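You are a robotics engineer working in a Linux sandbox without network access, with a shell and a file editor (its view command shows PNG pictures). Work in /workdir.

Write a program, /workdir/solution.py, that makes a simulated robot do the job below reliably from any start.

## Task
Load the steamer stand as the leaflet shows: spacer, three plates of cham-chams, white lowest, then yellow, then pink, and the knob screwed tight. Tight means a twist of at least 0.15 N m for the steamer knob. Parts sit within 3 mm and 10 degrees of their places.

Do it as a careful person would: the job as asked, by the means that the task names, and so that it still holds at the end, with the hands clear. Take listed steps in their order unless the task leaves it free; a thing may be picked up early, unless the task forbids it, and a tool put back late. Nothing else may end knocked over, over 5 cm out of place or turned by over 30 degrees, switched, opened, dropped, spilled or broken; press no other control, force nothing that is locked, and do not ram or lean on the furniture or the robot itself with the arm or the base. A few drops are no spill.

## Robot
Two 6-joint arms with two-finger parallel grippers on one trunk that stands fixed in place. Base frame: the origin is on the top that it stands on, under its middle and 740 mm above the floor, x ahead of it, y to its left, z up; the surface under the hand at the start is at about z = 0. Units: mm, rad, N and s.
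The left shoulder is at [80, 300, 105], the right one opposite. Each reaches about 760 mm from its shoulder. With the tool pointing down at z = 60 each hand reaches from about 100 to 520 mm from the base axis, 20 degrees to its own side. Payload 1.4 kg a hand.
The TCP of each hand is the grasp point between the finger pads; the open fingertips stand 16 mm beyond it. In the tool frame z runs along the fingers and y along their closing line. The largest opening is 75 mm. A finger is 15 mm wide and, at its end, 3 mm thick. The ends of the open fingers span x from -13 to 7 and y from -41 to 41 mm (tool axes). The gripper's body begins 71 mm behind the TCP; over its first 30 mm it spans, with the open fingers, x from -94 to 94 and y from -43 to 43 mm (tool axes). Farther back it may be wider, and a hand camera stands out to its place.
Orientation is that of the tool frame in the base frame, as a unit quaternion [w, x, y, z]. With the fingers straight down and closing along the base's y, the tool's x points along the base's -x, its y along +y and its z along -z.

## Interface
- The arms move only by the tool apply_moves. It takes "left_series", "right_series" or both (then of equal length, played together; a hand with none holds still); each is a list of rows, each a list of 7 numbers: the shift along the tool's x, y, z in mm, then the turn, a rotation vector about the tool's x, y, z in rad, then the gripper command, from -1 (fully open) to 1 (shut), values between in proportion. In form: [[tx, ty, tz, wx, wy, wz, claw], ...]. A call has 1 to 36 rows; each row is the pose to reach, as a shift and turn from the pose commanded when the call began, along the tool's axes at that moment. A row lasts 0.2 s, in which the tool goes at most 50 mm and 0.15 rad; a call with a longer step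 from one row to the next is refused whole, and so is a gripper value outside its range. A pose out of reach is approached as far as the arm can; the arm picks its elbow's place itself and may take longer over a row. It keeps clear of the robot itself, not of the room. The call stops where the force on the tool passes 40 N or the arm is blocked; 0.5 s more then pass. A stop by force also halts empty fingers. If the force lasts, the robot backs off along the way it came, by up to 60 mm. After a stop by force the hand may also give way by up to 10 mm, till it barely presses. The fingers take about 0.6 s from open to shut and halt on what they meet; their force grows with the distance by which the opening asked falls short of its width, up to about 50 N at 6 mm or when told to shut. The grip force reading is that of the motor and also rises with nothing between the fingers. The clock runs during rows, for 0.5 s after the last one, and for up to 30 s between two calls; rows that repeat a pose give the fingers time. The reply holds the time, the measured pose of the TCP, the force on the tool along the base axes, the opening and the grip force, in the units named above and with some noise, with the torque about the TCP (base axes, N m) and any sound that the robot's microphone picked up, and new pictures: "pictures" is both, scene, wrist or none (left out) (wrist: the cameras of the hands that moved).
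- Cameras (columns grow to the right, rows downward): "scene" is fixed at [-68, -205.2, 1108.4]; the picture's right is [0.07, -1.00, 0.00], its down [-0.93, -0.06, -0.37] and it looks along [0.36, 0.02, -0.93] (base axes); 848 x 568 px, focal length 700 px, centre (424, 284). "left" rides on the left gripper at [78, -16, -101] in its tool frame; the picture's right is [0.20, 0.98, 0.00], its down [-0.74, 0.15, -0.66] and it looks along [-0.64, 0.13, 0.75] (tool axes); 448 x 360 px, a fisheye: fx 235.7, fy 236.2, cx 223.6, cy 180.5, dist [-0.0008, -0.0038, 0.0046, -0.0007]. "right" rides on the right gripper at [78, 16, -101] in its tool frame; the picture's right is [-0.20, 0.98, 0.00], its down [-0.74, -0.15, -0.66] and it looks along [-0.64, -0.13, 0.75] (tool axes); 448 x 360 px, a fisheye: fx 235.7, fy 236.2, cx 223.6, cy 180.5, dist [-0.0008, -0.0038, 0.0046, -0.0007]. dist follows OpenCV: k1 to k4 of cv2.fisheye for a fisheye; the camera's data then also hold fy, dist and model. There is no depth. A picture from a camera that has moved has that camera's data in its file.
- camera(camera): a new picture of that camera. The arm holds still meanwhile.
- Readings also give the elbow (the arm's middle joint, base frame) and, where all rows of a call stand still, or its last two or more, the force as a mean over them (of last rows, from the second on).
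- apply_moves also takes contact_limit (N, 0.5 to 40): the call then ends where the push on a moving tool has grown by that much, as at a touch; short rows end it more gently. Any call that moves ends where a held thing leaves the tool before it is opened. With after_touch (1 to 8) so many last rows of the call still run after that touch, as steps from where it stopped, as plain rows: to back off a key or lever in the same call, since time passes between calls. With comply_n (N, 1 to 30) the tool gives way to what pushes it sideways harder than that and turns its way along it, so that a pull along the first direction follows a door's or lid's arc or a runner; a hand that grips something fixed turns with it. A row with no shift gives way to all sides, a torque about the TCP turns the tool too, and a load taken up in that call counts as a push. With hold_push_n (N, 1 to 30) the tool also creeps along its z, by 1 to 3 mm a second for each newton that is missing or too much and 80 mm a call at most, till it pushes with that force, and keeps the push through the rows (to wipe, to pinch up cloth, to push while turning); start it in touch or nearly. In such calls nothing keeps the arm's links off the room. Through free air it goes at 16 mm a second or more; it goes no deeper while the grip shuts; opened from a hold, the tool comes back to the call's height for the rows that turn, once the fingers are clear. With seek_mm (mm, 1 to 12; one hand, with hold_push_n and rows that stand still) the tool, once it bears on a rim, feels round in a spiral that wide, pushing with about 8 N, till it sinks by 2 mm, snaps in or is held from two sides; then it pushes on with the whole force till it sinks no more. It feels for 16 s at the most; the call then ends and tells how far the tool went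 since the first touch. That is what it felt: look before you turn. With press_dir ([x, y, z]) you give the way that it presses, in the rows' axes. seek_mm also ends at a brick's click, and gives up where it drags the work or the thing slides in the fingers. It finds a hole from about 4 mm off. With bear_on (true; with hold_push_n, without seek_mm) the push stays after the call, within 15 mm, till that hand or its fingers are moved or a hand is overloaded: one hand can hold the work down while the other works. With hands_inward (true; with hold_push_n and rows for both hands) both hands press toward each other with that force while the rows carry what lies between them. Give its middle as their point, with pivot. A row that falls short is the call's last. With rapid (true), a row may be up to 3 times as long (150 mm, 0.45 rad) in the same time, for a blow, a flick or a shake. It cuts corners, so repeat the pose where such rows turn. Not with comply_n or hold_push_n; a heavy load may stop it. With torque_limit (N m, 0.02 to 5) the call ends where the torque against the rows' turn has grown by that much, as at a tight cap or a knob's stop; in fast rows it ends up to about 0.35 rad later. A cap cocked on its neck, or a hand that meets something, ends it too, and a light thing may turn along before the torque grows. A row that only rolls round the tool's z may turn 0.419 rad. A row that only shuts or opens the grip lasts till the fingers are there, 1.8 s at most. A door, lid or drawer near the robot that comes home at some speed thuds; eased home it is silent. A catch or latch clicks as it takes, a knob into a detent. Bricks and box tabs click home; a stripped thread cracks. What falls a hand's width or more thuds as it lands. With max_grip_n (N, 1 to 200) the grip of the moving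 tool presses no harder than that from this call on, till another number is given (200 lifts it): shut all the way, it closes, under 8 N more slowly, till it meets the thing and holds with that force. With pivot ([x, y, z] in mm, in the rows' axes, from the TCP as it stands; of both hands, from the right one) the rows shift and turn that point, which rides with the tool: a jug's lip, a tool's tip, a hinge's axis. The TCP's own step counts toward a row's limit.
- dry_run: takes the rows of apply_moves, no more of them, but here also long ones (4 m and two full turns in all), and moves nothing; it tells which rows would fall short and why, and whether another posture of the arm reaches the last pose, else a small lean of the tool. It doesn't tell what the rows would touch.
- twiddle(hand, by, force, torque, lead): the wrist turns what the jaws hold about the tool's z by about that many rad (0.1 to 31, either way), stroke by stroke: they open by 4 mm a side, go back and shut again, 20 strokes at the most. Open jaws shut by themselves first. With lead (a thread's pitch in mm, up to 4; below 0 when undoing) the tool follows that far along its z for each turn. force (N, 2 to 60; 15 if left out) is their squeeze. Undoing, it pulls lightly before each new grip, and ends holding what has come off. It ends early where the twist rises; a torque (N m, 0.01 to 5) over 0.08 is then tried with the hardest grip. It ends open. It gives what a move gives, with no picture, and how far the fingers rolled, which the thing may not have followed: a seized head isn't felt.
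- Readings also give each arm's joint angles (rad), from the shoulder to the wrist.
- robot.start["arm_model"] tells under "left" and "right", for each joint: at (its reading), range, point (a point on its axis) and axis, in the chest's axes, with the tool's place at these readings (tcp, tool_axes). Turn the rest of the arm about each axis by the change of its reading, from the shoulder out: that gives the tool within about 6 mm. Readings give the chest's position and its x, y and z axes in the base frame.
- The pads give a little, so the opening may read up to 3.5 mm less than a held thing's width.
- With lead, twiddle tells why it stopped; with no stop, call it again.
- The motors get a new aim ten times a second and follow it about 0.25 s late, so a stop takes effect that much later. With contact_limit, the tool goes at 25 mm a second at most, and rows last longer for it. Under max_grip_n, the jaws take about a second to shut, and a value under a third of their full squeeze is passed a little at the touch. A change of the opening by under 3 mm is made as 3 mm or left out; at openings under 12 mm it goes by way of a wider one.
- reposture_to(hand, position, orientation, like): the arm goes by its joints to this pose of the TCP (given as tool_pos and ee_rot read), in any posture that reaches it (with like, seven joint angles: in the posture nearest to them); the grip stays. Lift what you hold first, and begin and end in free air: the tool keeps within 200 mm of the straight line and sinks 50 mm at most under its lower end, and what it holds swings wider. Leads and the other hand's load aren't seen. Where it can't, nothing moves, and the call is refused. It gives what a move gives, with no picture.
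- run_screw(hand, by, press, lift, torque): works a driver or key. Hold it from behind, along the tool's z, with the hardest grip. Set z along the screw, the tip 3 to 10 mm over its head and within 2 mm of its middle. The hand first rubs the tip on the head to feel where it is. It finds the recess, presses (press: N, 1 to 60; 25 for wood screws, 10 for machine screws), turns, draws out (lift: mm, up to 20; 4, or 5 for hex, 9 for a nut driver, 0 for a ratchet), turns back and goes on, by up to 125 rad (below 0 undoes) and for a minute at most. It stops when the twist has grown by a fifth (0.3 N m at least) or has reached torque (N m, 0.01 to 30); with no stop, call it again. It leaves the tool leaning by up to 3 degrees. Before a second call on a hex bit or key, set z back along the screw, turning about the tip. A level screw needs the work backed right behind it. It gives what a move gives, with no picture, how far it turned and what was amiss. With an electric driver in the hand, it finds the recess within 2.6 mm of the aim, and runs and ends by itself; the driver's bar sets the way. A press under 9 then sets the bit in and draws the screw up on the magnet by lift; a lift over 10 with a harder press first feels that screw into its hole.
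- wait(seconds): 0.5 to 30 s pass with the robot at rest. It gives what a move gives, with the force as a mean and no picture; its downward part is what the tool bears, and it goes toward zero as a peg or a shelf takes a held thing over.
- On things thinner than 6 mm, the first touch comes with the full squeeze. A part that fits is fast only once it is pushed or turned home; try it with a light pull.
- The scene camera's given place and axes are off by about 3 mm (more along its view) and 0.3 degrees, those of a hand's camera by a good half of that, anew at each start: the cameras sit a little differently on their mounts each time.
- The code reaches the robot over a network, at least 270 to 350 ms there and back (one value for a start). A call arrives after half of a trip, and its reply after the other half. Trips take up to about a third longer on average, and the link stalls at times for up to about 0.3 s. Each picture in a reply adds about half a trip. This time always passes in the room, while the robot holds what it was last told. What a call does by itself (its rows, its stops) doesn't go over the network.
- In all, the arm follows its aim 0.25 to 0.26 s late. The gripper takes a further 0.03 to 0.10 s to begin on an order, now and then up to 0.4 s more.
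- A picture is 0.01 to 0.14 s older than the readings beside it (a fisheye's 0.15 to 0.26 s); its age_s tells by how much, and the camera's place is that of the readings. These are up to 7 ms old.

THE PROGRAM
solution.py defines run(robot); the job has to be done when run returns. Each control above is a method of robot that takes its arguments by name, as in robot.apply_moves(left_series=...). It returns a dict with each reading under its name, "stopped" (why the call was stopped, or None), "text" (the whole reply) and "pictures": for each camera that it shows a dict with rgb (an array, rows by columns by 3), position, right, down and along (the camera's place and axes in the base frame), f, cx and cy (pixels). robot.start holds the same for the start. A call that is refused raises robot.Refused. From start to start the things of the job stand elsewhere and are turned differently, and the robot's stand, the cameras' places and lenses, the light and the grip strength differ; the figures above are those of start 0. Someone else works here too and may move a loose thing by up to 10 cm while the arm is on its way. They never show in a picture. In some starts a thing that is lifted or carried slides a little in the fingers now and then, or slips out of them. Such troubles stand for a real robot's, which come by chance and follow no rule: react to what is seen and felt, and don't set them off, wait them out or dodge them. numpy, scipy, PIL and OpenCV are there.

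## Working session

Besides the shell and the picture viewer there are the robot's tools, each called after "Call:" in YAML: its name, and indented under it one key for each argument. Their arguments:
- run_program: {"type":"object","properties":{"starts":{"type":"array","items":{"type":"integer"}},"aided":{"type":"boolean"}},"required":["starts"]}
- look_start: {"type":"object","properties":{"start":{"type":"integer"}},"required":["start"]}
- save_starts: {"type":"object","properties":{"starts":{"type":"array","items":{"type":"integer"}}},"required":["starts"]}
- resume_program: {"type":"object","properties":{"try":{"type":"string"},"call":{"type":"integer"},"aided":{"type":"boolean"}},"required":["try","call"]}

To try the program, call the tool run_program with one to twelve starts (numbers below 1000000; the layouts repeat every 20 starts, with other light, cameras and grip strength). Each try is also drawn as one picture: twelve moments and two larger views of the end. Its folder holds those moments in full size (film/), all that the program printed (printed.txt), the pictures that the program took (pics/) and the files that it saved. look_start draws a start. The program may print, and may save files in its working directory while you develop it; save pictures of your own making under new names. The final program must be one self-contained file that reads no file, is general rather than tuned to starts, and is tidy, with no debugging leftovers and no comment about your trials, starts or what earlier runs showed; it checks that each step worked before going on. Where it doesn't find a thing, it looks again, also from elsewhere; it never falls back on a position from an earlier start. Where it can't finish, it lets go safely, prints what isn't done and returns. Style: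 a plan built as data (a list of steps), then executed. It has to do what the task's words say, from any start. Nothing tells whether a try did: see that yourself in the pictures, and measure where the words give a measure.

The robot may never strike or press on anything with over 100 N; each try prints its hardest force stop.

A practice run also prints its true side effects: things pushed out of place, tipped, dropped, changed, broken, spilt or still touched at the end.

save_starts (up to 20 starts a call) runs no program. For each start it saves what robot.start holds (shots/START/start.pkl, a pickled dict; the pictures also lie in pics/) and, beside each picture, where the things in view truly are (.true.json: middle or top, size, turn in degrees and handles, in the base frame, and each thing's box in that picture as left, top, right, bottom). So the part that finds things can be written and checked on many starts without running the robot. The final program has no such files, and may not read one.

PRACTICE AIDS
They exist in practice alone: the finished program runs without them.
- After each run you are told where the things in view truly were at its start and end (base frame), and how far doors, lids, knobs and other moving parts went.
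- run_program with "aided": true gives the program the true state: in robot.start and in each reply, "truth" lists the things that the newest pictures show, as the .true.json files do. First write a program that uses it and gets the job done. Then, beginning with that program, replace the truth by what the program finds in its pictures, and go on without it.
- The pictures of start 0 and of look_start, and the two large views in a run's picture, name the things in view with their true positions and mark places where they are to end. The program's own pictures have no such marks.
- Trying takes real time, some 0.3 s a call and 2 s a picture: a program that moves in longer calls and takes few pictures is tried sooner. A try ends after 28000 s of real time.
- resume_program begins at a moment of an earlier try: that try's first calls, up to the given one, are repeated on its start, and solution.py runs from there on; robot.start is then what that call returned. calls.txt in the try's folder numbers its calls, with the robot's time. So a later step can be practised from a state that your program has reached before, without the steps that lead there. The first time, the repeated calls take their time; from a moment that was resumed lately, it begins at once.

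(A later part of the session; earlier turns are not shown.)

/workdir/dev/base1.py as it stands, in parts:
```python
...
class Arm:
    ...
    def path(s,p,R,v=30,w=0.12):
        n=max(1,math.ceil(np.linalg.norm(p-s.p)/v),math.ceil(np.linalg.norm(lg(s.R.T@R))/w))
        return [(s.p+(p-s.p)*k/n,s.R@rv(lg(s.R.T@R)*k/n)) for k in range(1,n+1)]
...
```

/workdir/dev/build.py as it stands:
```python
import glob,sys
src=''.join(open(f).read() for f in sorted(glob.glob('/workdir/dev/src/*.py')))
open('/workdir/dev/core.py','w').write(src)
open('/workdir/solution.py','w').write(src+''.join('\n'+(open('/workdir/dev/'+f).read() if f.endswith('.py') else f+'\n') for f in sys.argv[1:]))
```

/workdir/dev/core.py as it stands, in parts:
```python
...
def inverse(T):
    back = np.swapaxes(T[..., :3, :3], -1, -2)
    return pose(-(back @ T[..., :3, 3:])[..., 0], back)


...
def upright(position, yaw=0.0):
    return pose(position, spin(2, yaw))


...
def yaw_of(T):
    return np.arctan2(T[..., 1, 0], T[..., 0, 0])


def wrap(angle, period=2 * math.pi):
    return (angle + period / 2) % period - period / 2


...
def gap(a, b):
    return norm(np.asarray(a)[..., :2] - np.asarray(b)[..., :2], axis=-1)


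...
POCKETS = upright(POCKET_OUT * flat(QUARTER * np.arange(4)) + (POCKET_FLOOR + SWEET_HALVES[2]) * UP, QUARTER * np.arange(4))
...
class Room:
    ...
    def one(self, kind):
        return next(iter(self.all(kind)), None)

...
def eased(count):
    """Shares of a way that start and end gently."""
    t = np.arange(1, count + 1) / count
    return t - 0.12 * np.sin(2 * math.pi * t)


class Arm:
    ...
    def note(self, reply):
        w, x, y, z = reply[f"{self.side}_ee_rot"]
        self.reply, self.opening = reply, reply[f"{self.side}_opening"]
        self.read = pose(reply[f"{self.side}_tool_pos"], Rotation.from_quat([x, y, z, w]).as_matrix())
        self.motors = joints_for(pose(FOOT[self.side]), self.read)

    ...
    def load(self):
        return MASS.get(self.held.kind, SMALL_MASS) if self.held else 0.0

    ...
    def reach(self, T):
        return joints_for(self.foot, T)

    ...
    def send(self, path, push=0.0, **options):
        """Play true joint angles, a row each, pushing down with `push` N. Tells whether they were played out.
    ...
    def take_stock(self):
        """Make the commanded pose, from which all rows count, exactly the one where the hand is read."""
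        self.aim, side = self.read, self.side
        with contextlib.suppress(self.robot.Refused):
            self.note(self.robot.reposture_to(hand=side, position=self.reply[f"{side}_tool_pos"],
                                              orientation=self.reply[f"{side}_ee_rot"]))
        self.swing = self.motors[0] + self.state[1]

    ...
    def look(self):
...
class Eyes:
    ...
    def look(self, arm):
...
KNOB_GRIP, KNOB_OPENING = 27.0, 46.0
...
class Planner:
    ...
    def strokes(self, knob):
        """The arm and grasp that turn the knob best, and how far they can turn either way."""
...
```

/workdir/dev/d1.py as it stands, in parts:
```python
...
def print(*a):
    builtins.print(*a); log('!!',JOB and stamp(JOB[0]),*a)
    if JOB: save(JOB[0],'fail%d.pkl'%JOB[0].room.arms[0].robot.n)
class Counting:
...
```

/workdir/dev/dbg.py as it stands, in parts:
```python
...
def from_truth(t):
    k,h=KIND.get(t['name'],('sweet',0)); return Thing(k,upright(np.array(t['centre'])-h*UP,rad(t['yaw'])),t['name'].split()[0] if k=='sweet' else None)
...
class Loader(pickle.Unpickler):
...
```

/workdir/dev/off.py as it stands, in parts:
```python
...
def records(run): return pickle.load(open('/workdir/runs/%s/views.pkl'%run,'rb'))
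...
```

```bash
cd /workdir/runs; ls 057_start22 057_start22/film; ls 057_start22/pics | tail -8; for r in 044 045 046 047; do echo == $r; cat ${r}_start88/printed.txt | head -40; done; ls 044_start88
```

```text
057_start22:
calls.txt
film
film.png
log.txt
pics
printed.txt
solution.py
state0.pkl
state1.pkl
state10.pkl
state11.pkl
state12.pkl
state2.pkl
state3.pkl
state4.pkl
state5.pkl
state6.pkl
state7.pkl
state8.pkl
state9.pkl
views.pkl

057_start22/film:
00_0s.png
01_46s.png
02_103s.png
03_167s.png
04_251s.png
05_392s.png
06_547s.png
07_855s.png
08_1003s.png
09_1180s.png
10_1458s.png
11_1676s.png
735_left.json
735_left.png
742_left.json
742_left.png
748_left.json
748_left.png
754_left.json
754_left.png
== 044
50 held t1693 h148 F [0, -2, 0] Tz 0.13 K y-36/t0 S y-80/t0 P y10/t2 y10/t2 y-80/t1 p0:-2,-2 p1:1,0 p2:0,0 p3:1,-1 y2:1,0 y3:1,-1 
50 open t1698 h148 F [1, -1, 0] Tz 0.0 K y-37/t0 S y-80/t0 P y10/t2 y10/t2 y-80/t1 p0:-2,-2 p1:1,0 p2:0,0 p3:1,-1 y2:1,0 y3:1,-1 
62 held t1703 h137 F [-2, 0, 1] Tz 0.08 K y-47/t0 S y-80/t0 P y10/t2 y10/t2 y-80/t1 p0:-2,-2 p1:1,0 p2:0,0 p3:1,-1 y2:1,0 y3:0,-2 
62 open t1707 h137 F [-1, 0, 0] Tz 0.04 K y-47/t0 S y-80/t0 P y10/t2 y10/t2 y-80/t1 p0:-2,-2 p1:1,0 p2:0,0 p3:1,-1 y2:1,0 y3:0,-2 
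70 held t1712 h128 F [-4, 2, 0] Tz 0.15 K y-55/t0 S y-80/t0 P y10/t2 y10/t2 y-81/t1 p0:-2,-2 p1:0,1 p2:0,1 p3:1,0 y2:1,0 y3:-1,-2 
70 open t1716 h128 F [0, -1, -1] Tz 0.06 K y-55/t0 S y-80/t0 P y10/t2 y10/t2 y-81/t1 p0:-2,-2 p1:0,1 p2:0,1 p3:1,0 y2:1,0 y3:-1,-2 
78 held t1721 h121 F [-1, -1, -1] Tz 0.07 K y-62/t0 S y-80/t0 P y9/t2 y10/t2 y-81/t1 p0:-2,-2 p1:2,0 p2:1,3 p3:4,-2 y2:1,0 y3:-1,-3 
78 open t1726 h120 F [-2, 0, -1] Tz 0.04 K y-62/t0 S y-80/t0 P y9/t2 y10/t1 y-81/t1 p0:4,3 p1:7,-3 p2:5,4 p3:7,-3 y2:-5,1 y3:-1,-4 
84 held t1731 h115 F [-4, -1, 0] Tz 0.17 K y-68/t0 S y-81/t0 P y9/t2 y9/t1 y-81/t1 p0:4,3 p1:7,-3 p2:6,4 p3:7,-3 y2:-5,1 y3:-2,-4 
84 open t1735 h114 F [-3, 0, -1] Tz 0.02 K y-68/t0 S y-81/t0 P y9/t2 y9/t1 y-81/t1 p0:4,3 p1:7,-3 p2:6,4 p3:7,-3 y2:-5,1 y3:-2,-4 
90 held t1740 h109 F [1, 0, 2] Tz 0.19 K y-74/t0 S y-81/t0 P y8/t2 y9/t1 y-82/t0 p0:4,4 p1:7,-3 p2:6,4 p3:7,-3 y2:-6,2 y3:-1,-4 
90 open t1744 h109 F [0, -1, 1] Tz 0.07 K y-74/t0 S y-81/t0 P y8/t2 y9/t1 y-82/t0 p0:4,4 p1:7,-3 p2:6,4 p3:7,-3 y2:-6,2 y3:-1,-4 
96 held t1749 h103 F [-6, -1, -5] Tz 0.25 K y-79/t0 S y-83/t0 P y6/t2 y6/t1 y-84/t0 p0:4,4 p1:7,-4 p2:7,5 p3:7,-4 y2:-6,2 y3:-1,-4 
96 open t1754 h102 F [0, 0, -1] Tz -0.01 K y-79/t0 S y-83/t0 P y6/t2 y6/t1 y-84/t0 p0:5,4 p1:7,-4 p2:6,4 p3:7,-3 y2:-6,2 y3:-1,-4 
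103 held t1758 h97 F [-5, 1, -1] Tz 0.2 K y-85/t0 S y-85/t0 P y5/t2 y5/t1 y-85/t0 p0:5,4 p1:7,-4 p2:6,3 p3:7,-5 y2:-6,1 y3:-1,-4 
103 open t1763 h95 F [-1, 0, -1] Tz 0.03 K y-85/t0 S y-85/t0 P y5/t2 y5/t1 y-86/t0 p0:4,4 p1:7,-3 p2:6,4 p3:7,-4 y2:-6,1 y3:-1,-4 
110 held t1768 h89 F [-2, 0, 1] Tz 0.17 K y-91/t0 S y-89/t0 P y1/t2 y1/t1 y-90/t0 p0:5,4 p1:7,-4 p2:6,4 p3:7,-3 y2:-6,1 y3:-1,-4 
110 open t1772 h88 F [0, 0, -1] Tz 0.03 K y-91/t0 S y-89/t0 P y1/t2 y1/t1 y-90/t0 p0:5,4 p1:7,-4 p2:6,4 p3:7,-3 y2:-6,1 y3:-1,-4 
== 045
there t1695 h119 F [-2, -1, 12] Tz 0.24 K y-66/t0 S y-80/t0 P y10/t2 y10/t2 y-80/t1 p0:-2,-2 p1:1,0 p2:0,0 p3:1,-1 y2:1,0 y3:1,-1 
push 14 t1698 h119 F [0, -1, 12] Tz 0.13 K y-66/t0 S y-80/t0 P y10/t2 y10/t1 y-80/t1 p0:2,4 p1:7,-4 p2:4,3 p3:7,-4 y2:-6,2 y3:-2,-4 
push 14 t1701 h118 F [0, -1, 12] Tz 0.12 K y-66/t0 S y-80/t0 P y10/t2 y10/t1 y-80/t1 p0:2,4 p1:7,-4 p2:5,3 p3:7,-4 y2:-6,2 y3:-2,-4 
push 7 t1704 h118 F [0, -1, 7] Tz 0.13 K y-66/t0 S y-80/t0 P y10/t2 y10/t1 y-80/t1 p0:3,3 p1:7,-4 p2:5,3 p3:7,-4 y2:-7,2 y3:-2,-4 
push 7 t1706 h118 F [-2, -1, 4] Tz 0.09 K y-66/t0 S y-80/t0 P y10/t2 y10/t1 y-80/t1 p0:3,3 p1:7,-4 p2:6,3 p3:7,-4 y2:-7,2 y3:-2,-4 
push 3 t1709 h118 F [-1, 0, 2] Tz 0.01 K y-66/t0 S y-80/t0 P y10/t2 y10/t1 y-80/t1 p0:3,3 p1:7,-4 p2:6,3 p3:7,-4 y2:-7,2 y3:-2,-4 
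push 3 t1712 h118 F [-1, -1, 0] Tz 0.05 K y-66/t0 S y-80/t0 P y10/t2 y10/t1 y-80/t1 p0:3,3 p1:7,-4 p2:6,3 p3:7,-4 y2:-7,2 y3:-2,-4 
push 0 t1715 h118 F [1, -1, 0] Tz 0.01 K y-66/t0 S y-80/t0 P y10/t2 y10/t1 y-80/t0 p0:3,3 p1:7,-4 p2:6,3 p3:7,-4 y2:-7,2 y3:-2,-4 
push 0 t1718 h118 F [0, -1, 0] Tz 0.03 K y-66/t0 S y-80/t0 P y10/t2 y10/t2 y-80/t0 p0:3,3 p1:7,-4 p2:6,3 p3:7,-4 y2:-7,2 y3:-2,-4 
open t1719 h118 F [0, 0, -1] Tz 0.05 K y-66/t0 S y-80/t0 P y10/t2 y10/t1 y-80/t0 p0:3,3 p1:7,-4 p2:6,3 p3:7,-4 y2:-7,2 y3:-2,-4 
open t1722 h118 F [-1, 0, -2] Tz 0.05 K y-66/t0 S y-80/t0 P y10/t2 y10/t1 y-80/t0 p0:3,3 p1:7,-4 p2:6,3 p3:7,-4 y2:-7,2 y3:-2,-4 
== 046
begin t1251 S-81 s-5/2 p-5/1 p-5/0 p-6/0 
down t1262 S-81 s-5/2 p-5/1 p-5/0 p-6/0 
waited t1284 S-81 s-5/2 p-5/1 p-5/0 p-6/0 
grip 5 t1287 S-81 s-4/2 p-5/1 p-5/1 p-5/0 
  held t1292 S-81 s-3/2 p-4/1 p-4/1 p-4/1 
  twist t1299 S-81 s-2/2 p-3/1 p-3/1 p-3/1 
  back t1307 S-81 s-2/2 p-2/1 p-3/1 p-3/1 
grip 5 t1310 S-81 s-2/3 p-2/1 p-2/1 p-3/1 
  held t1315 S-81 s-1/3 p-1/1 p-2/1 p-2/1 
  twist t1322 S-81 s-1/3 p+0/1 p+0/1 p-1/1 
  back t1332 S-81 s+0/3 p+0/1 p+0/1 p-1/1 
grip 5 t1335 S-81 s+0/3 p+0/1 p+0/1 p-1/1 
  held t1340 S-81 s+0/3 p+0/1 p+0/1 p+0/1 
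  twist t1347 S-81 s+0/3 p+0/1 p+0/1 p+0/1 
  back t1355 S-81 s+0/3 p+0/1 p+0/1 p+0/1 
grip 15 t1358 S-81 s+0/3 p+0/1 p+0/1 p+0/1 
  held t1363 S-81 s+0/3 p+0/1 p+0/1 p+0/1 
  twist t1370 S-81 s+0/3 p+0/1 p+0/1 p+0/1 
  back t1378 S-81 s+0/3 p+0/1 p+0/1 p+0/1 
grip 50 t1380 S-81 s+0/3 p+0/1 p+0/1 p+0/1 
  held t1385 S-81 s+0/3 p+0/1 p+0/1 p+0/1 
  twist t1392 S-81 s+0/3 p+0/2 p+0/1 p+0/1 
  back t1401 S-81 s+0/3 p+0/2 p+0/1 p+0/1 
== 047
calls.txt
film
film.png
log.txt
pics
printed.txt
solution.py
```

```bash
cd /workdir/dev; cat d2.py d5.py | head -80; cat t132.py; cat mp.py
```

```text
def _settle(self,T,within,tries):
    goal=aim=self.reach(T); cmd=lambda:joints_for(pose(FOOT[self.side]),self.aim)
    log('   settle',self.side)
    for attempt in range(9):
        miss=difference(T,self.T); log('     ',miss[:3].round(1),'e',np.degrees(goal-self.q).round(2),'c-m',np.degrees(cmd()-self.motors).round(2))
        if attempt==8 or norm(miss*[1,1,.6,30,30,20])<within: return miss[:3]
        aim=aim+.15*(goal-self.q); self.send([aim])
Arm.settle=_settle
_take=Hands.take
def _t(s,m):
    a=m.arm
    if not hasattr(a,'synced'):
        a.synced=1; before=a.read; d0=difference(a.aim,a.read); q=Rotation.from_matrix(a.aim[:3,:3]).as_quat()
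        r=a.robot.reposture_to(hand=a.side,position=a.aim[:3,3].tolist(),orientation=[q[3],*q[:3]]); a.note(r); log('SYNC',a.side,d0*[1,1,1,57,57,57],'moved',difference(a.read,before)*[1,1,1,57,57,57],extra(r))
    _take(s,m)
Hands.take=_t
def pockets(T):
    S=[t for t in T if 'plate' in t['name']]; out=[]
    for t in T:
        if 'cham' in t['name'] and S:
            p=min(S,key=lambda p:abs(p['centre'][2]-7-t['centre'][2])); F=inverse(from_truth(p).T)
            X=F@from_truth(t).T; k=gap(POCKETS[:,:3,3],X[:3,3]).argmin(); D=inverse(POCKETS[k])@X; out.append((t['name'][0],k,D[0,3],D[1,3]))
    return ' '.join('%s%d:%.0f,%.0f'%o[:4] for o in sorted(out) if o[0]!='w').replace('-0','0')
def status(a,tag=''):
    r=a.reply; T=r['truth']; g=lambda n:' '.join('y%d/t%d'%(t['yaw'],t['tilt']) for t in T if n in t['name'])
    builtins.print(tag,'t%.0f'%r['time'],'h%.0f'%np.degrees(yaw_of(a.T)),'F',np.round(r[a.side+'_wrist_force']).astype(int).tolist(),'Tz',r[a.side+'_ft_torque'][2],'K',g('steamer knob'),'S',g('stand'),'P',g('plate'),pockets(T),'STOP'*bool(r['stopped']))
def restore(robot,folder,name):
    job=Loader(open('/workdir/runs/%s/%s.pkl'%(folder,name),'rb')).load(); robot=Counting(robot)
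    for a in job.room.arms: a.robot=robot; a.note(robot.start); a.aim=a.read; a.swing=a.motors[0]
    return job
def tilts(a,tag=''):
    r=a.reply; T=r['truth']; S=[t for t in T if 'stand' in t['name']][0]
    builtins.print(tag,'t%.0f'%r['time'],'S%d'%S['yaw'],' '.join('%s%+d/%d'%(t['name'].split()[-1][0],wrap(t['yaw']-S['yaw'],90 if 'knob' not in t['name'] else 360),t['tilt']) for t in T if any(w in t['name'] for w in('plate','sleeve','steamer knob')) and gap(t['centre'],S['centre'])<10),'STOP'*bool(r['stopped']))
exec(open('off.py').read())
def pockets(T):
    P=[t for t in T if 'plate' in t['name'] and t['centre'][2]>40]; out=[]
    for p in sorted(P,key=lambda t:-t['centre'][2]):
        F=inverse(from_truth(p).T); o=['z%d y%d t%d'%(p['centre'][2],p['yaw'],p.get('tilt',0))]
        for t in T:
            if 'cham' in t['name'] and gap(t['centre'],p['centre'])<90 and abs(t['centre'][2]-p['centre'][2])<20:
                X=F@from_truth(t).T; k=gap(POCKETS[:,:3,3],X[:3,3]).argmin(); D=inverse(POCKETS[k])@X; o.append('%s%d:%d,%d'%(t['name'][0],k,*D[:2,3].round()))
        out.append(' '.join(o))
    return ' | '.join(out)
run=sys.argv[1]; R=records(run)
for i in eval(sys.argv[2]): print(i,R[i]['tag'][:14],round(R[i]['time']),pockets(R[i]['truth']),[(t['centre'],t['yaw']) for t in R[i]['truth'] if 'steamer knob' in t['name'] or 'stand' in t['name']])
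import sys,glob,os,cv2,numpy as np
run,a,b=sys.argv[1],int(sys.argv[2]),int(sys.argv[3]); n=int(sys.argv[4]) if len(sys.argv)>4 else 20
F=sorted((int(os.path.basename(f).split('_')[0]),f) for f in glob.glob('../runs/%s/pics/*.png'%run) if 'scene' not in f)
F=[f for f in F if a<=f[0]<=b][:n]; I=[]
for k,f in F:
    im=cv2.resize(cv2.imread(f),(320,257),interpolation=cv2.INTER_AREA); cv2.putText(im,os.path.basename(f)[:-4],(3,14),0,0.5,(0,255,255),1); I.append(im)
while len(I)%5: I.append(0*I[0])
cv2.imwrite('v/a.png',np.vstack([np.hstack(I[i:i+5]) for i in range(0,len(I),5)]))
```

```bash
cd /workdir/dev; cat > t133.py <<'EOF'
exec(open('off.py').read())
import glob,os
for d in sorted(glob.glob('../runs/05[017]_*')+glob.glob('../runs/047_*')):
    run=os.path.basename(d)
    try: R=records(run)
    except Exception: continue
    W=[r for r in R if 'watch' in r['tag']]
    if len(W)<5: continue
    out=[]
    for r in [W[0],W[-4],W[-2],W[-1]]:
        T=r['truth']; S=[t for t in T if 'stand' in t['name']]; K=[t for t in T if 'steamer knob' in t['name']]
        P=sorted([t for t in T if 'plate' in t['name']],key=lambda t:t['centre'][2])
        out.append('S%s y%s K%s P%s'%(S[0]['centre'][:2] if S else '',S[0]['yaw'] if S else '',int(wrap(K[0]['yaw']-S[0]['yaw'],360)) if K and S else '',' '.join('%+d/%d'%(wrap(p['yaw']-S[0]['yaw'],90) if S else 0,p['tilt']) for p in P)))
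    print(run,' | '.join(out))
EOF
python3 t133.py; python3 t132.py 057_start22 "[128,129,130]"; python3 t132.py 057_start79 "range(len(R)-100,len(R),6)" | cut -c1-230
```

```text
047_start88 S[359.0, 75.0] y-81.0 K22 P-5/1 -5/0 -6/0 | S[360.0, 75.0] y-81.0 K-156 P+0/2 +0/2 +0/1 | S[360.0, 75.0] y-81.0 K62 P+0/2 +0/2 +0/1 | S[365.0, 79.0] y-115.0 K-11 P+0/2 +0/1 -1/1
050_start106 S[331.0, 66.0] y175.0 K P+4/1 +5/1 +6/1 | S[332.0, 66.0] y175.0 K P+0/2 +0/2 +0/2 | S[332.0, 66.0] y175.0 K P+0/2 +0/2 +0/2 | S[335.0, 68.0] y144.0 K P+0/2 +0/1 +0/1
051_start123 S[406.0, 89.0] y-91.0 K P-1/1 +0/1 -1/1 | S[407.0, 89.0] y-91.0 K P+0/2 +0/2 +0/2 | S[407.0, 89.0] y-91.0 K P+0/2 +0/2 +0/2 | S[411.0, 93.0] y-128.0 K P+0/2 +0/2 -1/1
051_start124 S[389.0, -104.0] y-87.0 K P+4/1 -4/1 +3/1 | S[389.0, -104.0] y-87.0 K P+2/1 -4/1 +2/1 | S[389.0, -104.0] y-87.0 K P+2/1 -4/1 +2/1 | S[386.0, -98.0] y-123.0 K P+2/1 -4/0 +2/0
051_start125 S[364.0, 67.0] y-91.0 K P+0/2 +0/2 +0/2 | S[364.0, 67.0] y-91.0 K P+0/2 +0/2 +0/2 | S[364.0, 67.0] y-92.0 K P+0/2 +0/2 +0/2 | S[370.0, 67.0] y-131.0 K P-1/2 -1/2 -1/1
051_start128 S[360.0, 75.0] y-81.0 K P-2/2 -1/1 -1/1 | S[360.0, 75.0] y-82.0 K P+0/2 +1/2 +0/2 | S[360.0, 75.0] y-82.0 K P+0/2 +1/2 +0/1 | S[365.0, 78.0] y-117.0 K P+0/2 +0/1 -1/1
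051_start129 S[355.0, 197.0] y-94.0 K P+0/2 +1/1 +1/1 | S[355.0, 197.0] y-95.0 K P+0/2 +0/2 +0/2 | S[355.0, 197.0] y-95.0 K P+0/2 +0/2 +0/2 | S[359.0, 202.0] y-130.0 K P+0/2 +0/2 +0/1
051_start130 S[402.0, 303.0] y-93.0 K P+0/2 +1/2 +1/2 | S[402.0, 303.0] y-93.0 K P+0/2 +0/2 -1/2 | S[402.0, 303.0] y-94.0 K P+0/2 +0/2 +0/2 | S[404.0, 306.0] y-130.0 K P+0/2 +0/2 +0/1
051_start131 S[378.0, 89.0] y-90.0 K P-4/1 -5/1 -6/1 | S[378.0, 90.0] y-91.0 K P+0/2 +0/2 +0/2 | S[378.0, 90.0] y-91.0 K P+0/2 +0/2 +0/2 | S[383.0, 92.0] y-127.0 K P+0/2 +0/1 +0/1
057_start22 S[349.0, 72.0] y-36.0 K P+6/1 +7/0 +6/0 | S[349.0, 72.0] y-37.0 K P+1/2 +2/1 +0/1 | S[349.0, 72.0] y-37.0 K P+1/2 +1/1 +0/1 | S[355.0, 73.0] y-67.0 K P+0/2 +1/1 -1/0
057_start39 S[390.0, 381.0] y-86.0 K P-4/1 -5/1 -6/1 | S[390.0, 381.0] y-87.0 K P+0/2 +0/2 +0/2 | S[390.0, 381.0] y-87.0 K P+0/2 +0/2 +0/2 | S[391.0, 385.0] y-120.0 K P+0/2 +0/1 +0/1
057_start79 S[390.0, 380.0] y-86.0 K P-4/1 -4/1 -5/1 | S[390.0, 381.0] y-86.0 K P+0/2 -1/2 +0/2 | S[391.0, 381.0] y-86.0 K P+0/2 -1/2 +0/2 | S[392.0, 384.0] y-121.0 K P+0/2 -1/2 +0/1
057_start99 S[390.0, 380.0] y-85.0 K P-5/1 -6/1 -6/0 | S[390.0, 380.0] y-86.0 K P+0/2 +0/2 +0/2 | S[390.0, 380.0] y-86.0 K P+0/2 +0/2 +0/2 | S[389.0, 386.0] y-118.0 K P-1/2 -1/2 -1/1
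128 watch_knob/g 1635 z135 y-127 t1 p0:0,-1 p3:0,0 p2:1,1 | z95 y145 t1 y3:1,0 y0:0,-1 y2:-1,0 y1:-1,0 | z55 y-36 t2 w0:0,1 w1:1,0 w2:0,1 w3:-2,0 [([349.0, 72.0, 84.0], -37.0)]
129 watch_knob/g 1649 z135 y-127 t1 p0:0,-1 p3:0,0 p2:1,1 | z95 y144 t1 y3:1,1 y0:0,0 y2:-1,1 y1:-1,1 | z55 y-36 t2 w0:0,1 w1:0,0 w2:0,1 w3:-2,0 [([349.0, 72.0, 84.0], -37.0)]
130 watch_knob/g 1668 z135 y-158 t0 p0:7,-3 p3:7,3 p2:8,2 | z95 y114 t1 y3:-7,4 y0:-4,-4 y2:-7,-3 y1:-8,0 | z55 y-67 t2 w0:-1,1 w1:0,0 w2:0,1 w3:-2,0 [([355.0, 73.0, 84.0], -67.0)]
61 look_back/fill 728 z55 y89 t1 w1:-1,-1 w2:0,-2 w3:0,1 w0:1,-1 [([390.0, 380.0, 84.0], -86.0)]
67 follow_hunch/s 787 z55 y89 t1 w1:-1,-1 w2:0,-2 w3:0,1 w0:1,-1 [([390.0, 380.0, 84.0], -86.0)]
73 sight_stack/g 854 z95 y-91 t1 | z55 y89 t1 w1:-1,0 w2:0,-1 w3:0,2 w0:1,-1 [([390.0, 380.0, 84.0], -86.0)]
79 inspect/g 942 z95 y-91 t1 y1:1,0 | z55 y89 t1 w1:-1,0 w2:0,-1 w3:0,2 w0:1,-1 [([390.0, 380.0, 84.0], -86.0)]
85 inspect/g 1024 z95 y-91 t1 y1:1,0 y3:-1,0 | z55 y89 t1 w1:-1,0 w2:0,-1 w3:0,2 w0:1,-1 [([390.0, 380.0, 84.0], -86.0)]
91 make_sure_of_r 1081 z95 y-91 t1 y1:1,0 y3:-1,0 | z55 y89 t1 w1:-1,0 w2:0,-1 w3:0,2 w0:1,-1 [([390.0, 380.0, 84.0], -86.0)]
97 tow/g 1168 z95 y-91 t1 y1:1,0 y3:-1,0 y2:1,0 | z55 y89 t1 w1:-1,0 w2:0,-1 w3:0,2 w0:1,-1 [([390.0, 380.0, 84.0], -86.0)]
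103 make_sure_of_r 1189 z95 y-91 t1 y1:1,0 y3:-1,0 y2:1,0 | z55 y89 t1 w1:-1,0 w2:0,-1 w3:0,2 w0:1,-1 [([390.0, 380.0, 84.0], -86.0)]
109 tow/g 1246 z95 y-91 t1 y1:1,0 y3:0,0 y0:0,0 y2:1,0 | z55 y89 t1 w1:-1,0 w2:0,-1 w3:0,2 w0:1,-1 [([390.0, 380.0, 84.0], -86.0)]
115 inspect/g 1317 z95 y-91 t1 y1:1,0 y3:0,0 y0:0,0 y2:1,0 | z64 y-67 t0 | z55 y89 t1 w1:-1,0 w2:0,-1 w3:0,2 w0:1,-1 [([390.0, 380.0, 84.0], -86.0)]
121 look_back/fill 1391 z135 y-91 t1 | z95 y-91 t1 y1:1,0 y3:-1,0 y0:0,1 y2:1,1 | z55 y90 t1 w1:-1,-1 w2:0,-2 w3:0,1 w0:1,-2 [([390.0, 380.0, 84.0], -86.0)]
127 look_back/fill 1470 z135 y-91 t1 p1:0,1 p0:0,0 | z95 y-91 t1 y1:1,0 y3:-1,0 y0:0,1 y2:1,1 | z55 y90 t1 w1:-1,-1 w2:0,-2 w3:0,1 w0:1,-2 [([390.0, 380.0, 84.0], -86.0)]
133 inspect/g 1539 z135 y-91 t1 p1:0,1 p0:0,0 p2:1,0 | z95 y-91 t1 y1:1,0 y3:-1,0 y0:0,1 y2:1,1 | z55 y90 t1 w1:-1,-1 w2:0,-2 w3:0,1 w0:1,-2 [([390.0, 380.0, 84.0], -86.0)]
139 watch_knob/g 1628 z135 y-91 t1 p1:0,0 p0:0,1 p2:0,1 | z95 y-90 t1 y1:1,0 y3:-1,-1 y0:0,0 y2:1,0 | z55 y90 t1 w1:-1,0 w2:0,-1 w3:0,2 w0:1,-1 [([390.0, 380.0, 84.0], -86.0)]
145 watch_knob/g 1747 z135 y-89 t1 p1:0,0 p0:0,0 p2:0,0 | z95 y-89 t1 y1:1,-1 y3:-1,0 y0:1,0 y2:1,0 | z55 y92 t1 w1:-1,0 w2:1,-2 w3:0,0 w0:0,-2 [([390.0, 381.0, 84.0], -86.0)]
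151 watch_knob/g 1868 z135 y-86 t1 p1:0,0 p0:0,0 p2:0,0 | z95 y-87 t1 y1:1,0 y3:-1,1 y0:1,1 y2:1,1 | z55 y94 t2 w1:-1,0 w2:1,-2 w3:0,0 w0:0,-1 [([390.0, 381.0, 84.0], -86.0)]
157 watch_knob/g 1994 z135 y-86 t2 p1:0,0 p0:0,0 p2:0,0 | z95 y-87 t2 y1:1,0 y3:-1,1 y0:1,1 y2:1,1 | z55 y94 t2 w1:-1,0 w2:1,-2 w3:0,0 w0:0,-2 [([390.0, 381.0, 84.0], -86.0)]
```

```bash
cd /workdir/dev; cat > x12.py <<'EOF'
def pockets(T):
    P=[t for t in T if 'plate' in t['name'] and t['centre'][2]>40]; out=[]
    for p in sorted(P,key=lambda t:-t['centre'][2]):
        F=inverse(from_truth(p).T); o=[]
        for t in T:
            if 'cham' in t['name'] and gap(t['centre'],p['centre'])<90 and abs(t['centre'][2]-p['centre'][2])<20:
                X=F@from_truth(t).T; k=gap(POCKETS[:,:3,3],X[:3,3]).argmin(); D=inverse(POCKETS[k])@X; o.append('%s%d:%d,%d'%(t['name'][0],k,*D[:2,3].round()))
        out.append('t%d '%p.get('tilt',0)+' '.join(sorted(o)))
    return ' | '.join(out)
def status(a,tag=''):
    r=a.reply; T=r['truth']; S=[t for t in T if 'stand' in t['name']]
    builtins.print(tag,'t%.1f'%r['time'],'h%.0f'%np.degrees(yaw_of(a.T)),'F',np.round(r[a.side+'_wrist_force']).astype(int).tolist(),'Tz',r[a.side+'_ft_torque'][2],'S',S and (S[0]['centre'][:2],S[0]['yaw']),pockets(T),'STOP'*bool(r['stopped']))
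def run(robot):
    job=Loader(open('/workdir/runs/%s/state11.pkl'%FOLDER,'rb')).load(); old=Loader(open('/workdir/runs/%s/state10.pkl'%FOLDER,'rb')).load(); robot=Counting(robot)
    room=job.room
    for a in room.arms: a.robot=robot; a.note(robot.start); a.aim=a.read; a.swing=a.motors[0]
    knob=room.one('knob'); arm,grasp,low,high=job.planner.strokes(knob); arm.width=KNOB_OPENING; arm.take_stock()
    at=lambda turn: upright(knob.at,turn)@grasp
    def twist(end,push=0.0,step=0.09,rest=3,**kw):
        start=wrap(yaw_of(arm.T)-yaw_of(grasp))
        turns=np.r_[[start]*3,start+(end-start)*eased(2+int(abs(end-start)/step)),[end]*rest]
        ramp=np.minimum(np.arange(1,len(turns)+1),np.arange(len(turns))[::-1])/3
        arm.send(arm.reach(at(turns)),push*np.minimum(ramp,1),**kw)
    arm.look(); status(arm,'begin')
    exec(TRY,dict(globals(),**locals()))
EOF
python3 build.py dbg.py x12.py "FOLDER='057_start22'" "TRY='''
arm.grip(0,50,4); arm.look(); status(arm,'grip')
twist(low,14,pictures='wrist'); status(arm,'twist')
arm.look(); status(arm,'held')
arm.grip(KNOB_OPENING,200,3); arm.look(); status(arm,'open')
twist(high); arm.look(); status(arm,'back')
'''"; sed -n 686,692p ../runs/057_start22/calls.txt
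```

```text
686 1644.1 s apply_moves
687 1647.7 s apply_moves
688 1648.7 s apply_moves
689 1650.1 s apply_moves
690 1652.0 s apply_moves
691 1658.7 s apply_moves
692 1660.3 s apply_moves
```

Call:
resume_program:
  try: "057_start22"
  call: 689
  aided: true

```text
start 22: the program crashed; ended at 1650 s after 0 calls; force stops 0; side effects: none; picture: runs/058_start22/film.png
truly, at the start (base frame, mm): steamer stand middle [343.0, 70.0, 84.0], turned -91.0 degrees; spacer sleeve middle [238.0, 18.0, 12.0], turned 56.0 degrees; steamer plate middle [338.0, 289.0, 20.0], turned -13.0 degrees; white cham-cham middle [498.0, -177.0, 10.0], turned 104.0 degrees; white cham-cham middle [145.0, -31.0, 10.0], turned 27.0 degrees; white cham-cham middle [206.0, -100.0, 10.0], turned 76.0 degrees; white cham-cham middle [294.0, -27.0, 10.0], turned -176.0 degrees; steamer plate middle [418.0, 510.0, 20.0], turned -156.0 degrees; yellow cham-cham middle [506.0, -270.0, 10.0], turned -170.0 degrees; yellow cham-cham middle [289.0, -231.0, 22.0], turned 16.0 degrees; yellow cham-cham middle [169.0, 144.0, 10.0], turned 18.0 degrees; yellow cham-cham middle [346.0, -82.0, 22.0], turned 49.0 degrees; steamer plate middle [577.0, 246.0, 20.0], turned -81.0 degrees; pink cham-cham middle [442.0, -210.0, 22.0], turned -106.0 degrees; pink cham-cham middle [211.0, -296.0, 10.0], turned 17.0 degrees; pink cham-cham middle [380.0, -205.0, 22.0], turned -151.0 degrees
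truly, at the end (base frame, mm): steamer stand middle [349.0, 72.0, 84.0], turned -37.0 degrees; steamer plate middle [349.0, 71.0, 55.0], turned -36.0 degrees; white cham-cham middle [387.0, 45.0, 50.0], turned 144.0 degrees; steamer plate middle [349.0, 71.0, 95.0], turned 144.0 degrees; yellow cham-cham middle [386.0, 45.0, 89.0], turned -35.0 degrees; yellow cham-cham middle [323.0, 34.0, 88.0], turned 55.0 degrees; steamer plate middle [349.0, 71.0, 135.0], turned -127.0 degrees; pink cham-cham middle [321.0, 35.0, 128.0], turned -127.0 degrees; pink cham-cham middle [376.0, 109.0, 128.0], turned -126.0 degrees; pink cham-cham middle [386.0, 45.0, 129.0], turned 143.0 degrees; steamer knob middle [349.0, 72.0, 171.0], turned -41.0 degrees; dough board middle [363.0, -180.0, 6.0], turned -90.0 degrees; steamer leaflet middle [652.0, -114.0, 133.0], turned -89.0 degrees; pot lid middle [208.0, -465.0, 10.0], turned 90.0 degrees; tin cover middle [403.0, -475.0, 18.0], turned -90.0 degrees
Traceback (most recent call last):
  File "solution.py", line 2683, in run
    job=Loader(open('/workdir/runs/%s/state11.pkl'%FOLDER,'rb')).load(); old=Loader(open('/workdir/runs/%s/state10.pkl'%FOLDER,'rb')).load(); robot=Counting(robot)
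                                                                                                                                                    ^^^^^^^^
NameError: name 'Counting' is not defined
```

```bash
cd /workdir/dev; python3 build.py dbg.py d1.py x12.py "FOLDER='057_start22'" "TRY='''
arm.grip(0,50,4); arm.look(); status(arm,'grip')
twist(low,14,pictures='wrist'); status(arm,'twist')
arm.look(); status(arm,'held')
arm.grip(KNOB_OPENING,200,3); arm.look(); status(arm,'open')
twist(high); arm.look(); status(arm,'back')
'''"
```

```text
(no output)
```

Call:
resume_program:
  try: "057_start22"
  call: 689
  aided: true

```text
start 22: the program ran to its end; ended at 1675 s after 10 calls; force stops 0; side effects: none; picture: runs/059_start22/film.png
truly, at the start (base frame, mm): steamer stand middle [343.0, 70.0, 84.0], turned -91.0 degrees; spacer sleeve middle [238.0, 18.0, 12.0], turned 56.0 degrees; steamer plate middle [338.0, 289.0, 20.0], turned -13.0 degrees; white cham-cham middle [498.0, -177.0, 10.0], turned 104.0 degrees; white cham-cham middle [145.0, -31.0, 10.0], turned 27.0 degrees; white cham-cham middle [206.0, -100.0, 10.0], turned 76.0 degrees; white cham-cham middle [294.0, -27.0, 10.0], turned -176.0 degrees; steamer plate middle [418.0, 510.0, 20.0], turned -156.0 degrees; yellow cham-cham middle [506.0, -270.0, 10.0], turned -170.0 degrees; yellow cham-cham middle [289.0, -231.0, 22.0], turned 16.0 degrees; yellow cham-cham middle [169.0, 144.0, 10.0], turned 18.0 degrees; yellow cham-cham middle [346.0, -82.0, 22.0], turned 49.0 degrees; steamer plate middle [577.0, 246.0, 20.0], turned -81.0 degrees; pink cham-cham middle [442.0, -210.0, 22.0], turned -106.0 degrees; pink cham-cham middle [211.0, -296.0, 10.0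], turned 17.0 degrees; pink cham-cham middle [380.0, -205.0, 22.0], turned -151.0 degrees
truly, at the end (base frame, mm): steamer stand middle [360.0, 77.0, 84.0], turned -66.0 degrees; steamer plate middle [360.0, 77.0, 55.0], turned -67.0 degrees; white cham-cham middle [379.0, 36.0, 49.0], turned 114.0 degrees; white cham-cham middle [319.0, 59.0, 48.0], turned -157.0 degrees; steamer plate middle [360.0, 77.0, 95.0], turned 114.0 degrees; yellow cham-cham middle [377.0, 35.0, 89.0], turned -66.0 degrees; yellow cham-cham middle [323.0, 57.0, 88.0], turned 26.0 degrees; steamer plate middle [360.0, 77.0, 135.0], turned -157.0 degrees; pink cham-cham middle [311.0, 60.0, 128.0], turned -157.0 degrees; pink cham-cham middle [338.0, 123.0, 128.0], turned 112.0 degrees; pink cham-cham middle [408.0, 98.0, 128.0], turned -157.0 degrees; pink cham-cham middle [381.0, 36.0, 129.0], turned 113.0 degrees; steamer knob middle [360.0, 77.0, 171.0], turned -148.0 degrees; dough board middle [363.0, -180.0, 6.0], turned -90.0 degrees; steamer leaflet middle [652.0, -114.0, 133.0], turned -89.0 degrees; pot lid middle [208.0, -465.0, 10.0], turned 90.0 degrees
begin t1652.5 h-163 F [0, 0, 0] Tz 0.03 S ([349.0, 72.0], -37.0) t1 p0:0,-1 p1:-1,2 p2:1,1 p3:0,0 | t1 y1:-1,1 y2:-1,1 | t2 w0:0,1 w3:-2,0 
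grip t1655.6 h-163 F [0, -1, 0] Tz 0.0 S ([349.0, 72.0], -37.0) t1 p0:0,-1 p1:-1,2 p2:1,1 p3:0,0 | t1 y1:-1,1 y2:-1,1 | t2 w0:0,1 w3:-2,0 
twist t1662.4 h88 F [-3, 0, -2] Tz 0.16 S ([360.0, 77.0], -66.0) t0 p0:2,-2 p1:0,1 p2:1,1 p3:1,2 | t1 y0:0,-1 y1:-1,1 y2:0,-1 | t2 w0:-1,1 w2:0,2 
held t1663.7 h88 F [-1, 0, -1] Tz 0.07 S ([360.0, 77.0], -66.0) t0 p0:5,-3 p1:0,1 p2:5,1 p3:5,2 | t1 y0:0,-1 y1:-2,1 y2:-2,-2 | t2 w0:-1,1 w2:0,2 
open t1666.6 h88 F [0, 0, 0] Tz 0.08 S ([360.0, 77.0], -66.0) t0 p0:6,-3 p1:0,3 p2:6,1 p3:5,2 | t1 y0:-1,0 y1:-4,3 y2:-1,-2 | t2 w0:-1,1 w2:0,2 
back t1674.7 h-163 F [-1, 2, -2] Tz -0.03 S ([360.0, 77.0], -66.0) t0 p0:6,-3 p1:0,3 p2:6,1 p3:5,2 | t1 y1:-4,3 y2:-1,-2 | t2 w0:-1,1 w3:-1,1
```

```bash
cd /workdir/dev; python3 build.py dbg.py d1.py x12.py "FOLDER='057_start22'" "TRY='''
arm.grip(0,50,4)
twist(low,21,pictures='wrist'); status(arm,'twist')
arm.look(); status(arm,'held')
arm.grip(KNOB_OPENING,200,3); arm.look(); status(arm,'open')
twist(high); arm.look(); status(arm,'back')
'''"
```

```text
(no output)
```

Call:
resume_program:
  try: "057_start22"
  call: 689
  aided: true

```text
start 22: the program ran to its end; ended at 1674 s after 9 calls; force stops 0; side effects: none; picture: runs/060_start22/film.png
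truly, at the start (base frame, mm): steamer stand middle [343.0, 70.0, 84.0], turned -91.0 degrees; spacer sleeve middle [238.0, 18.0, 12.0], turned 56.0 degrees; steamer plate middle [338.0, 289.0, 20.0], turned -13.0 degrees; white cham-cham middle [498.0, -177.0, 10.0], turned 104.0 degrees; white cham-cham middle [145.0, -31.0, 10.0], turned 27.0 degrees; white cham-cham middle [206.0, -100.0, 10.0], turned 76.0 degrees; white cham-cham middle [294.0, -27.0, 10.0], turned -176.0 degrees; steamer plate middle [418.0, 510.0, 20.0], turned -156.0 degrees; yellow cham-cham middle [506.0, -270.0, 10.0], turned -170.0 degrees; yellow cham-cham middle [289.0, -231.0, 22.0], turned 16.0 degrees; yellow cham-cham middle [169.0, 144.0, 10.0], turned 18.0 degrees; yellow cham-cham middle [346.0, -82.0, 22.0], turned 49.0 degrees; steamer plate middle [577.0, 246.0, 20.0], turned -81.0 degrees; pink cham-cham middle [442.0, -210.0, 22.0], turned -106.0 degrees; pink cham-cham middle [211.0, -296.0, 10.0], turned 17.0 degrees; pink cham-cham middle [380.0, -205.0, 22.0], turned -151.0 degrees
truly, at the end (base frame, mm): steamer stand middle [360.0, 80.0, 84.0], turned -63.0 degrees; steamer plate middle [360.0, 80.0, 55.0], turned -63.0 degrees; white cham-cham middle [381.0, 42.0, 49.0], turned 117.0 degrees; white cham-cham middle [320.0, 60.0, 48.0], turned -153.0 degrees; steamer plate middle [360.0, 79.0, 95.0], turned 118.0 degrees; yellow cham-cham middle [384.0, 32.0, 89.0], turned -61.0 degrees; yellow cham-cham middle [323.0, 56.0, 88.0], turned 28.0 degrees; steamer plate middle [360.0, 79.0, 135.0], turned -153.0 degrees; pink cham-cham middle [317.0, 59.0, 128.0], turned -153.0 degrees; pink cham-cham middle [338.0, 120.0, 128.0], turned 116.0 degrees; pink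 cham-cham middle [408.0, 101.0, 128.0], turned -153.0 degrees; pink cham-cham middle [384.0, 39.0, 129.0], turned 117.0 degrees; steamer knob middle [360.0, 80.0, 171.0], turned -147.0 degrees; dough board middle [363.0, -180.0, 6.0], turned -90.0 degrees; steamer leaflet middle [652.0, -114.0, 133.0], turned -89.0 degrees; pot lid middle [208.0, -465.0, 10.0], turned 90.0 degrees
begin t1652.6 h-163 F [0, 0, 0] Tz 0.0 S ([349.0, 72.0], -37.0) t1 p0:0,-1 p1:-1,2 p2:1,1 p3:0,0 | t1 y1:-1,1 y2:-1,1 | t2 w0:0,1 w3:-2,0 
twist t1661.3 h89 F [0, 2, 0] Tz 0.04 S ([360.0, 80.0], -62.0) t0 p0:1,0 p1:0,0 p2:0,0 p3:1,1 | t1 y0:7,-2 y1:1,2 y2:4,-2 | t2 w0:-3,1 w2:-1,3 
held t1662.5 h89 F [-2, 0, -1] Tz -0.05 S ([360.0, 80.0], -62.0) t0 p0:0,-1 p1:0,1 p2:2,0 p3:0,0 | t1 y0:6,-3 y1:0,4 y2:6,-2 | t2 w0:-3,1 w2:-1,4 
open t1665.4 h88 F [0, 1, -1] Tz 0.04 S ([360.0, 80.0], -63.0) t0 p0:1,0 p1:0,3 p2:7,0 p3:0,2 | t1 y0:7,-3 y1:-1,3 y2:7,-1 | t2 w0:-3,1 w2:-1,4 
back t1673.6 h-163 F [-1, 1, -2] Tz -0.05 S ([360.0, 80.0], -63.0) t0 p0:1,-2 p1:1,3 p2:7,-2 p3:1,1 | t1 y1:-3,3 y2:7,-1 | t2 w0:-3,1 w3:-1,0
```

```bash
cd /workdir/dev; python3 build.py dbg.py d1.py x12.py "FOLDER='057_start22'" "TRY='''
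arm.grip(0,50,4)
for d in (30,40,50,58,66,72,78,84,90,96,102,108):
    twist(high-rad(d),0,pictures='wrist'); tz=arm.reply['left_ft_torque'][2]; arm.look(); status(arm,'%d %.2f rel%d'%(d,tz,-wrap(np.degrees(yaw_of(arm.T))+163-[t for t in arm.reply['truth'] if 'stand' in t['name']][0]['yaw']-37,360)))
'''"
```

```text
(no output)
```

Call:
resume_program:
  try: "057_start22"
  call: 689
  aided: true

```text
start 22: the program ran to its end; ended at 1705 s after 27 calls; force stops 0; side effects: st knob is still touched; picture: runs/061_start22/film.png
truly, at the start (base frame, mm): steamer stand middle [343.0, 70.0, 84.0], turned -91.0 degrees; spacer sleeve middle [238.0, 18.0, 12.0], turned 56.0 degrees; steamer plate middle [338.0, 289.0, 20.0], turned -13.0 degrees; white cham-cham middle [498.0, -177.0, 10.0], turned 104.0 degrees; white cham-cham middle [145.0, -31.0, 10.0], turned 27.0 degrees; white cham-cham middle [206.0, -100.0, 10.0], turned 76.0 degrees; white cham-cham middle [294.0, -27.0, 10.0], turned -176.0 degrees; steamer plate middle [418.0, 510.0, 20.0], turned -156.0 degrees; yellow cham-cham middle [506.0, -270.0, 10.0], turned -170.0 degrees; yellow cham-cham middle [289.0, -231.0, 22.0], turned 16.0 degrees; yellow cham-cham middle [169.0, 144.0, 10.0], turned 18.0 degrees; yellow cham-cham middle [346.0, -82.0, 22.0], turned 49.0 degrees; steamer plate middle [577.0, 246.0, 20.0], turned -81.0 degrees; pink cham-cham middle [442.0, -210.0, 22.0], turned -106.0 degrees; pink cham-cham middle [211.0, -296.0, 10.0], turned 17.0 degrees; pink cham-cham middle [380.0, -205.0, 22.0], turned -151.0 degrees
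truly, at the end (base frame, mm): steamer stand middle [359.0, 73.0, 84.0], turned -88.0 degrees; steamer plate middle [359.0, 73.0, 55.0], turned -88.0 degrees; white cham-cham middle [362.0, 28.0, 50.0], turned 92.0 degrees; white cham-cham middle [355.0, 119.0, 47.0], turned 93.0 degrees; steamer plate middle [359.0, 73.0, 95.0], turned 93.0 degrees; yellow cham-cham middle [360.0, 117.0, 88.0], turned 92.0 degrees; yellow cham-cham middle [359.0, 29.0, 89.0], turned -89.0 degrees; yellow cham-cham middle [320.0, 70.0, 88.0], turned 3.0 degrees; steamer plate middle [358.0, 73.0, 135.0], turned -179.0 degrees; pink cham-cham middle [305.0, 75.0, 128.0], turned -179.0 degrees; pink cham-cham middle [354.0, 126.0, 128.0], turned 91.0 degrees; pink cham-cham middle [412.0, 70.0, 128.0], turned -179.0 degrees; pink cham-cham middle [363.0, 20.0, 129.0], turned 91.0 degrees; steamer knob middle [359.0, 73.0, 171.0], turned -146.0 degrees; dough board middle [363.0, -180.0, 6.0], turned -90.0 degrees; steamer leaflet middle [652.0, -114.0, 133.0], turned -89.0 degrees
begin t1652.5 h-163 F [0, 0, 0] Tz 0.0 S ([349.0, 72.0], -37.0) t1 p0:0,-1 p1:-1,2 p2:1,1 p3:0,0 | t1 y1:-1,1 y2:-1,1 | t2 w0:0,1 w3:-2,0 
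30 0.06 rel19 t1659.3 h169 F [-1, -1, 0] Tz 0.02 S ([356.0, 78.0], -46.0) t1 p0:1,0 p1:-1,2 p2:0,1 p3:0,1 | t1 y0:0,-1 y1:-1,0 y2:-1,0 | t2 w0:1,1 
40 0.09 rel27 t1663.5 h159 F [1, 1, 1] Tz 0.15 S ([357.0, 78.0], -47.0) t1 p0:-1,0 p1:-1,2 p2:0,2 p3:0,0 | t1 y0:-1,-1 y1:-1,-1 y2:-1,1 | t2 w0:0,1 w2:0,2 
50 0.11 rel35 t1667.8 h149 F [2, 0, 1] Tz 0.12 S ([358.0, 78.0], -49.0) t1 p0:1,-1 p1:-1,2 p2:7,0 p3:-1,-1 | t1 y0:-1,0 y1:-3,0 y2:-1,1 | t2 w0:-1,2 w2:0,1 
58 0.16 rel42 t1671.9 h141 F [0, -1, 0] Tz 0.17 S ([359.0, 78.0], -50.0) t1 p0:8,-4 p1:-1,3 p2:7,-2 p3:1,1 | t1 y0:-1,-1 y1:-6,0 y2:-1,0 | t2 w0:-1,1 w2:0,2 
66 0.12 rel47 t1676.0 h132 F [0, 0, -2] Tz 0.15 S ([358.0, 76.0], -54.0) t0 p0:7,-3 p1:4,4 p2:6,-4 p3:7,4 | t1 y0:-2,-3 y1:-7,1 y2:-2,-1 | t2 w0:0,1 w2:0,1 
72 0.07 rel49 t1680.1 h127 F [0, 0, -2] Tz 0.06 S ([359.0, 75.0], -58.0) t0 p0:7,-4 p1:6,4 p2:7,-4 p3:7,3 | t1 y0:-3,-2 y1:-6,1 y2:-2,-1 | t2 w0:-1,1 w2:0,2 
78 0.09 rel50 t1684.2 h121 F [-1, 0, -2] Tz 0.14 S ([359.0, 75.0], -63.0) t0 p0:7,-4 p1:7,3 p2:7,-4 p3:7,4 | t1 y0:-1,-3 y1:-6,0 y2:-3,-2 | t2 w0:1,1 w2:0,2 
84 0.12 rel52 t1688.2 h115 F [-1, 0, -2] Tz 0.15 S ([359.0, 75.0], -67.0) t0 p0:6,-4 p1:7,3 p2:7,-4 p3:7,3 | t1 y0:-2,-4 y1:-8,1 y2:-2,-1 | t2 w0:0,1 w2:-1,1 
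90 0.10 rel52 t1692.3 h109 F [0, -1, -3] Tz 0.13 S ([360.0, 74.0], -73.0) t0 p0:6,-3 p1:7,4 p2:7,-3 p3:7,4 | t1 y0:-3,-3 y1:-8,1 y2:-1,-2 | t2 w0:0,1 w2:0,3 
96 0.13 rel53 t1696.3 h103 F [-1, 0, -2] Tz 0.12 S ([359.0, 73.0], -78.0) t0 p0:7,-3 p1:7,4 p2:7,-3 p3:7,4 | t1 y0:-2,-4 y1:-7,0 y2:-2,-2 | t2 w0:0,1 w2:-1,2 
102 0.10 rel54 t1700.4 h96 F [-1, 0, -2] Tz 0.14 S ([359.0, 74.0], -83.0) t0 p0:7,-4 p1:7,4 p2:7,-4 p3:8,3 | t1 y0:-3,-3 y1:-8,1 y2:-2,-1 | t2 w0:0,1 w2:0,1 
108 0.09 rel55 t1704.5 h90 F [0, -1, -2] Tz 0.05 S ([359.0, 73.0], -88.0) t0 p0:7,-3 p1:7,4 p2:8,-4 p3:7,3 | t1 y0:-2,-3 y1:-7,1 y2:-2,-2 | t2 w0:-1,1 w2:0,2
```

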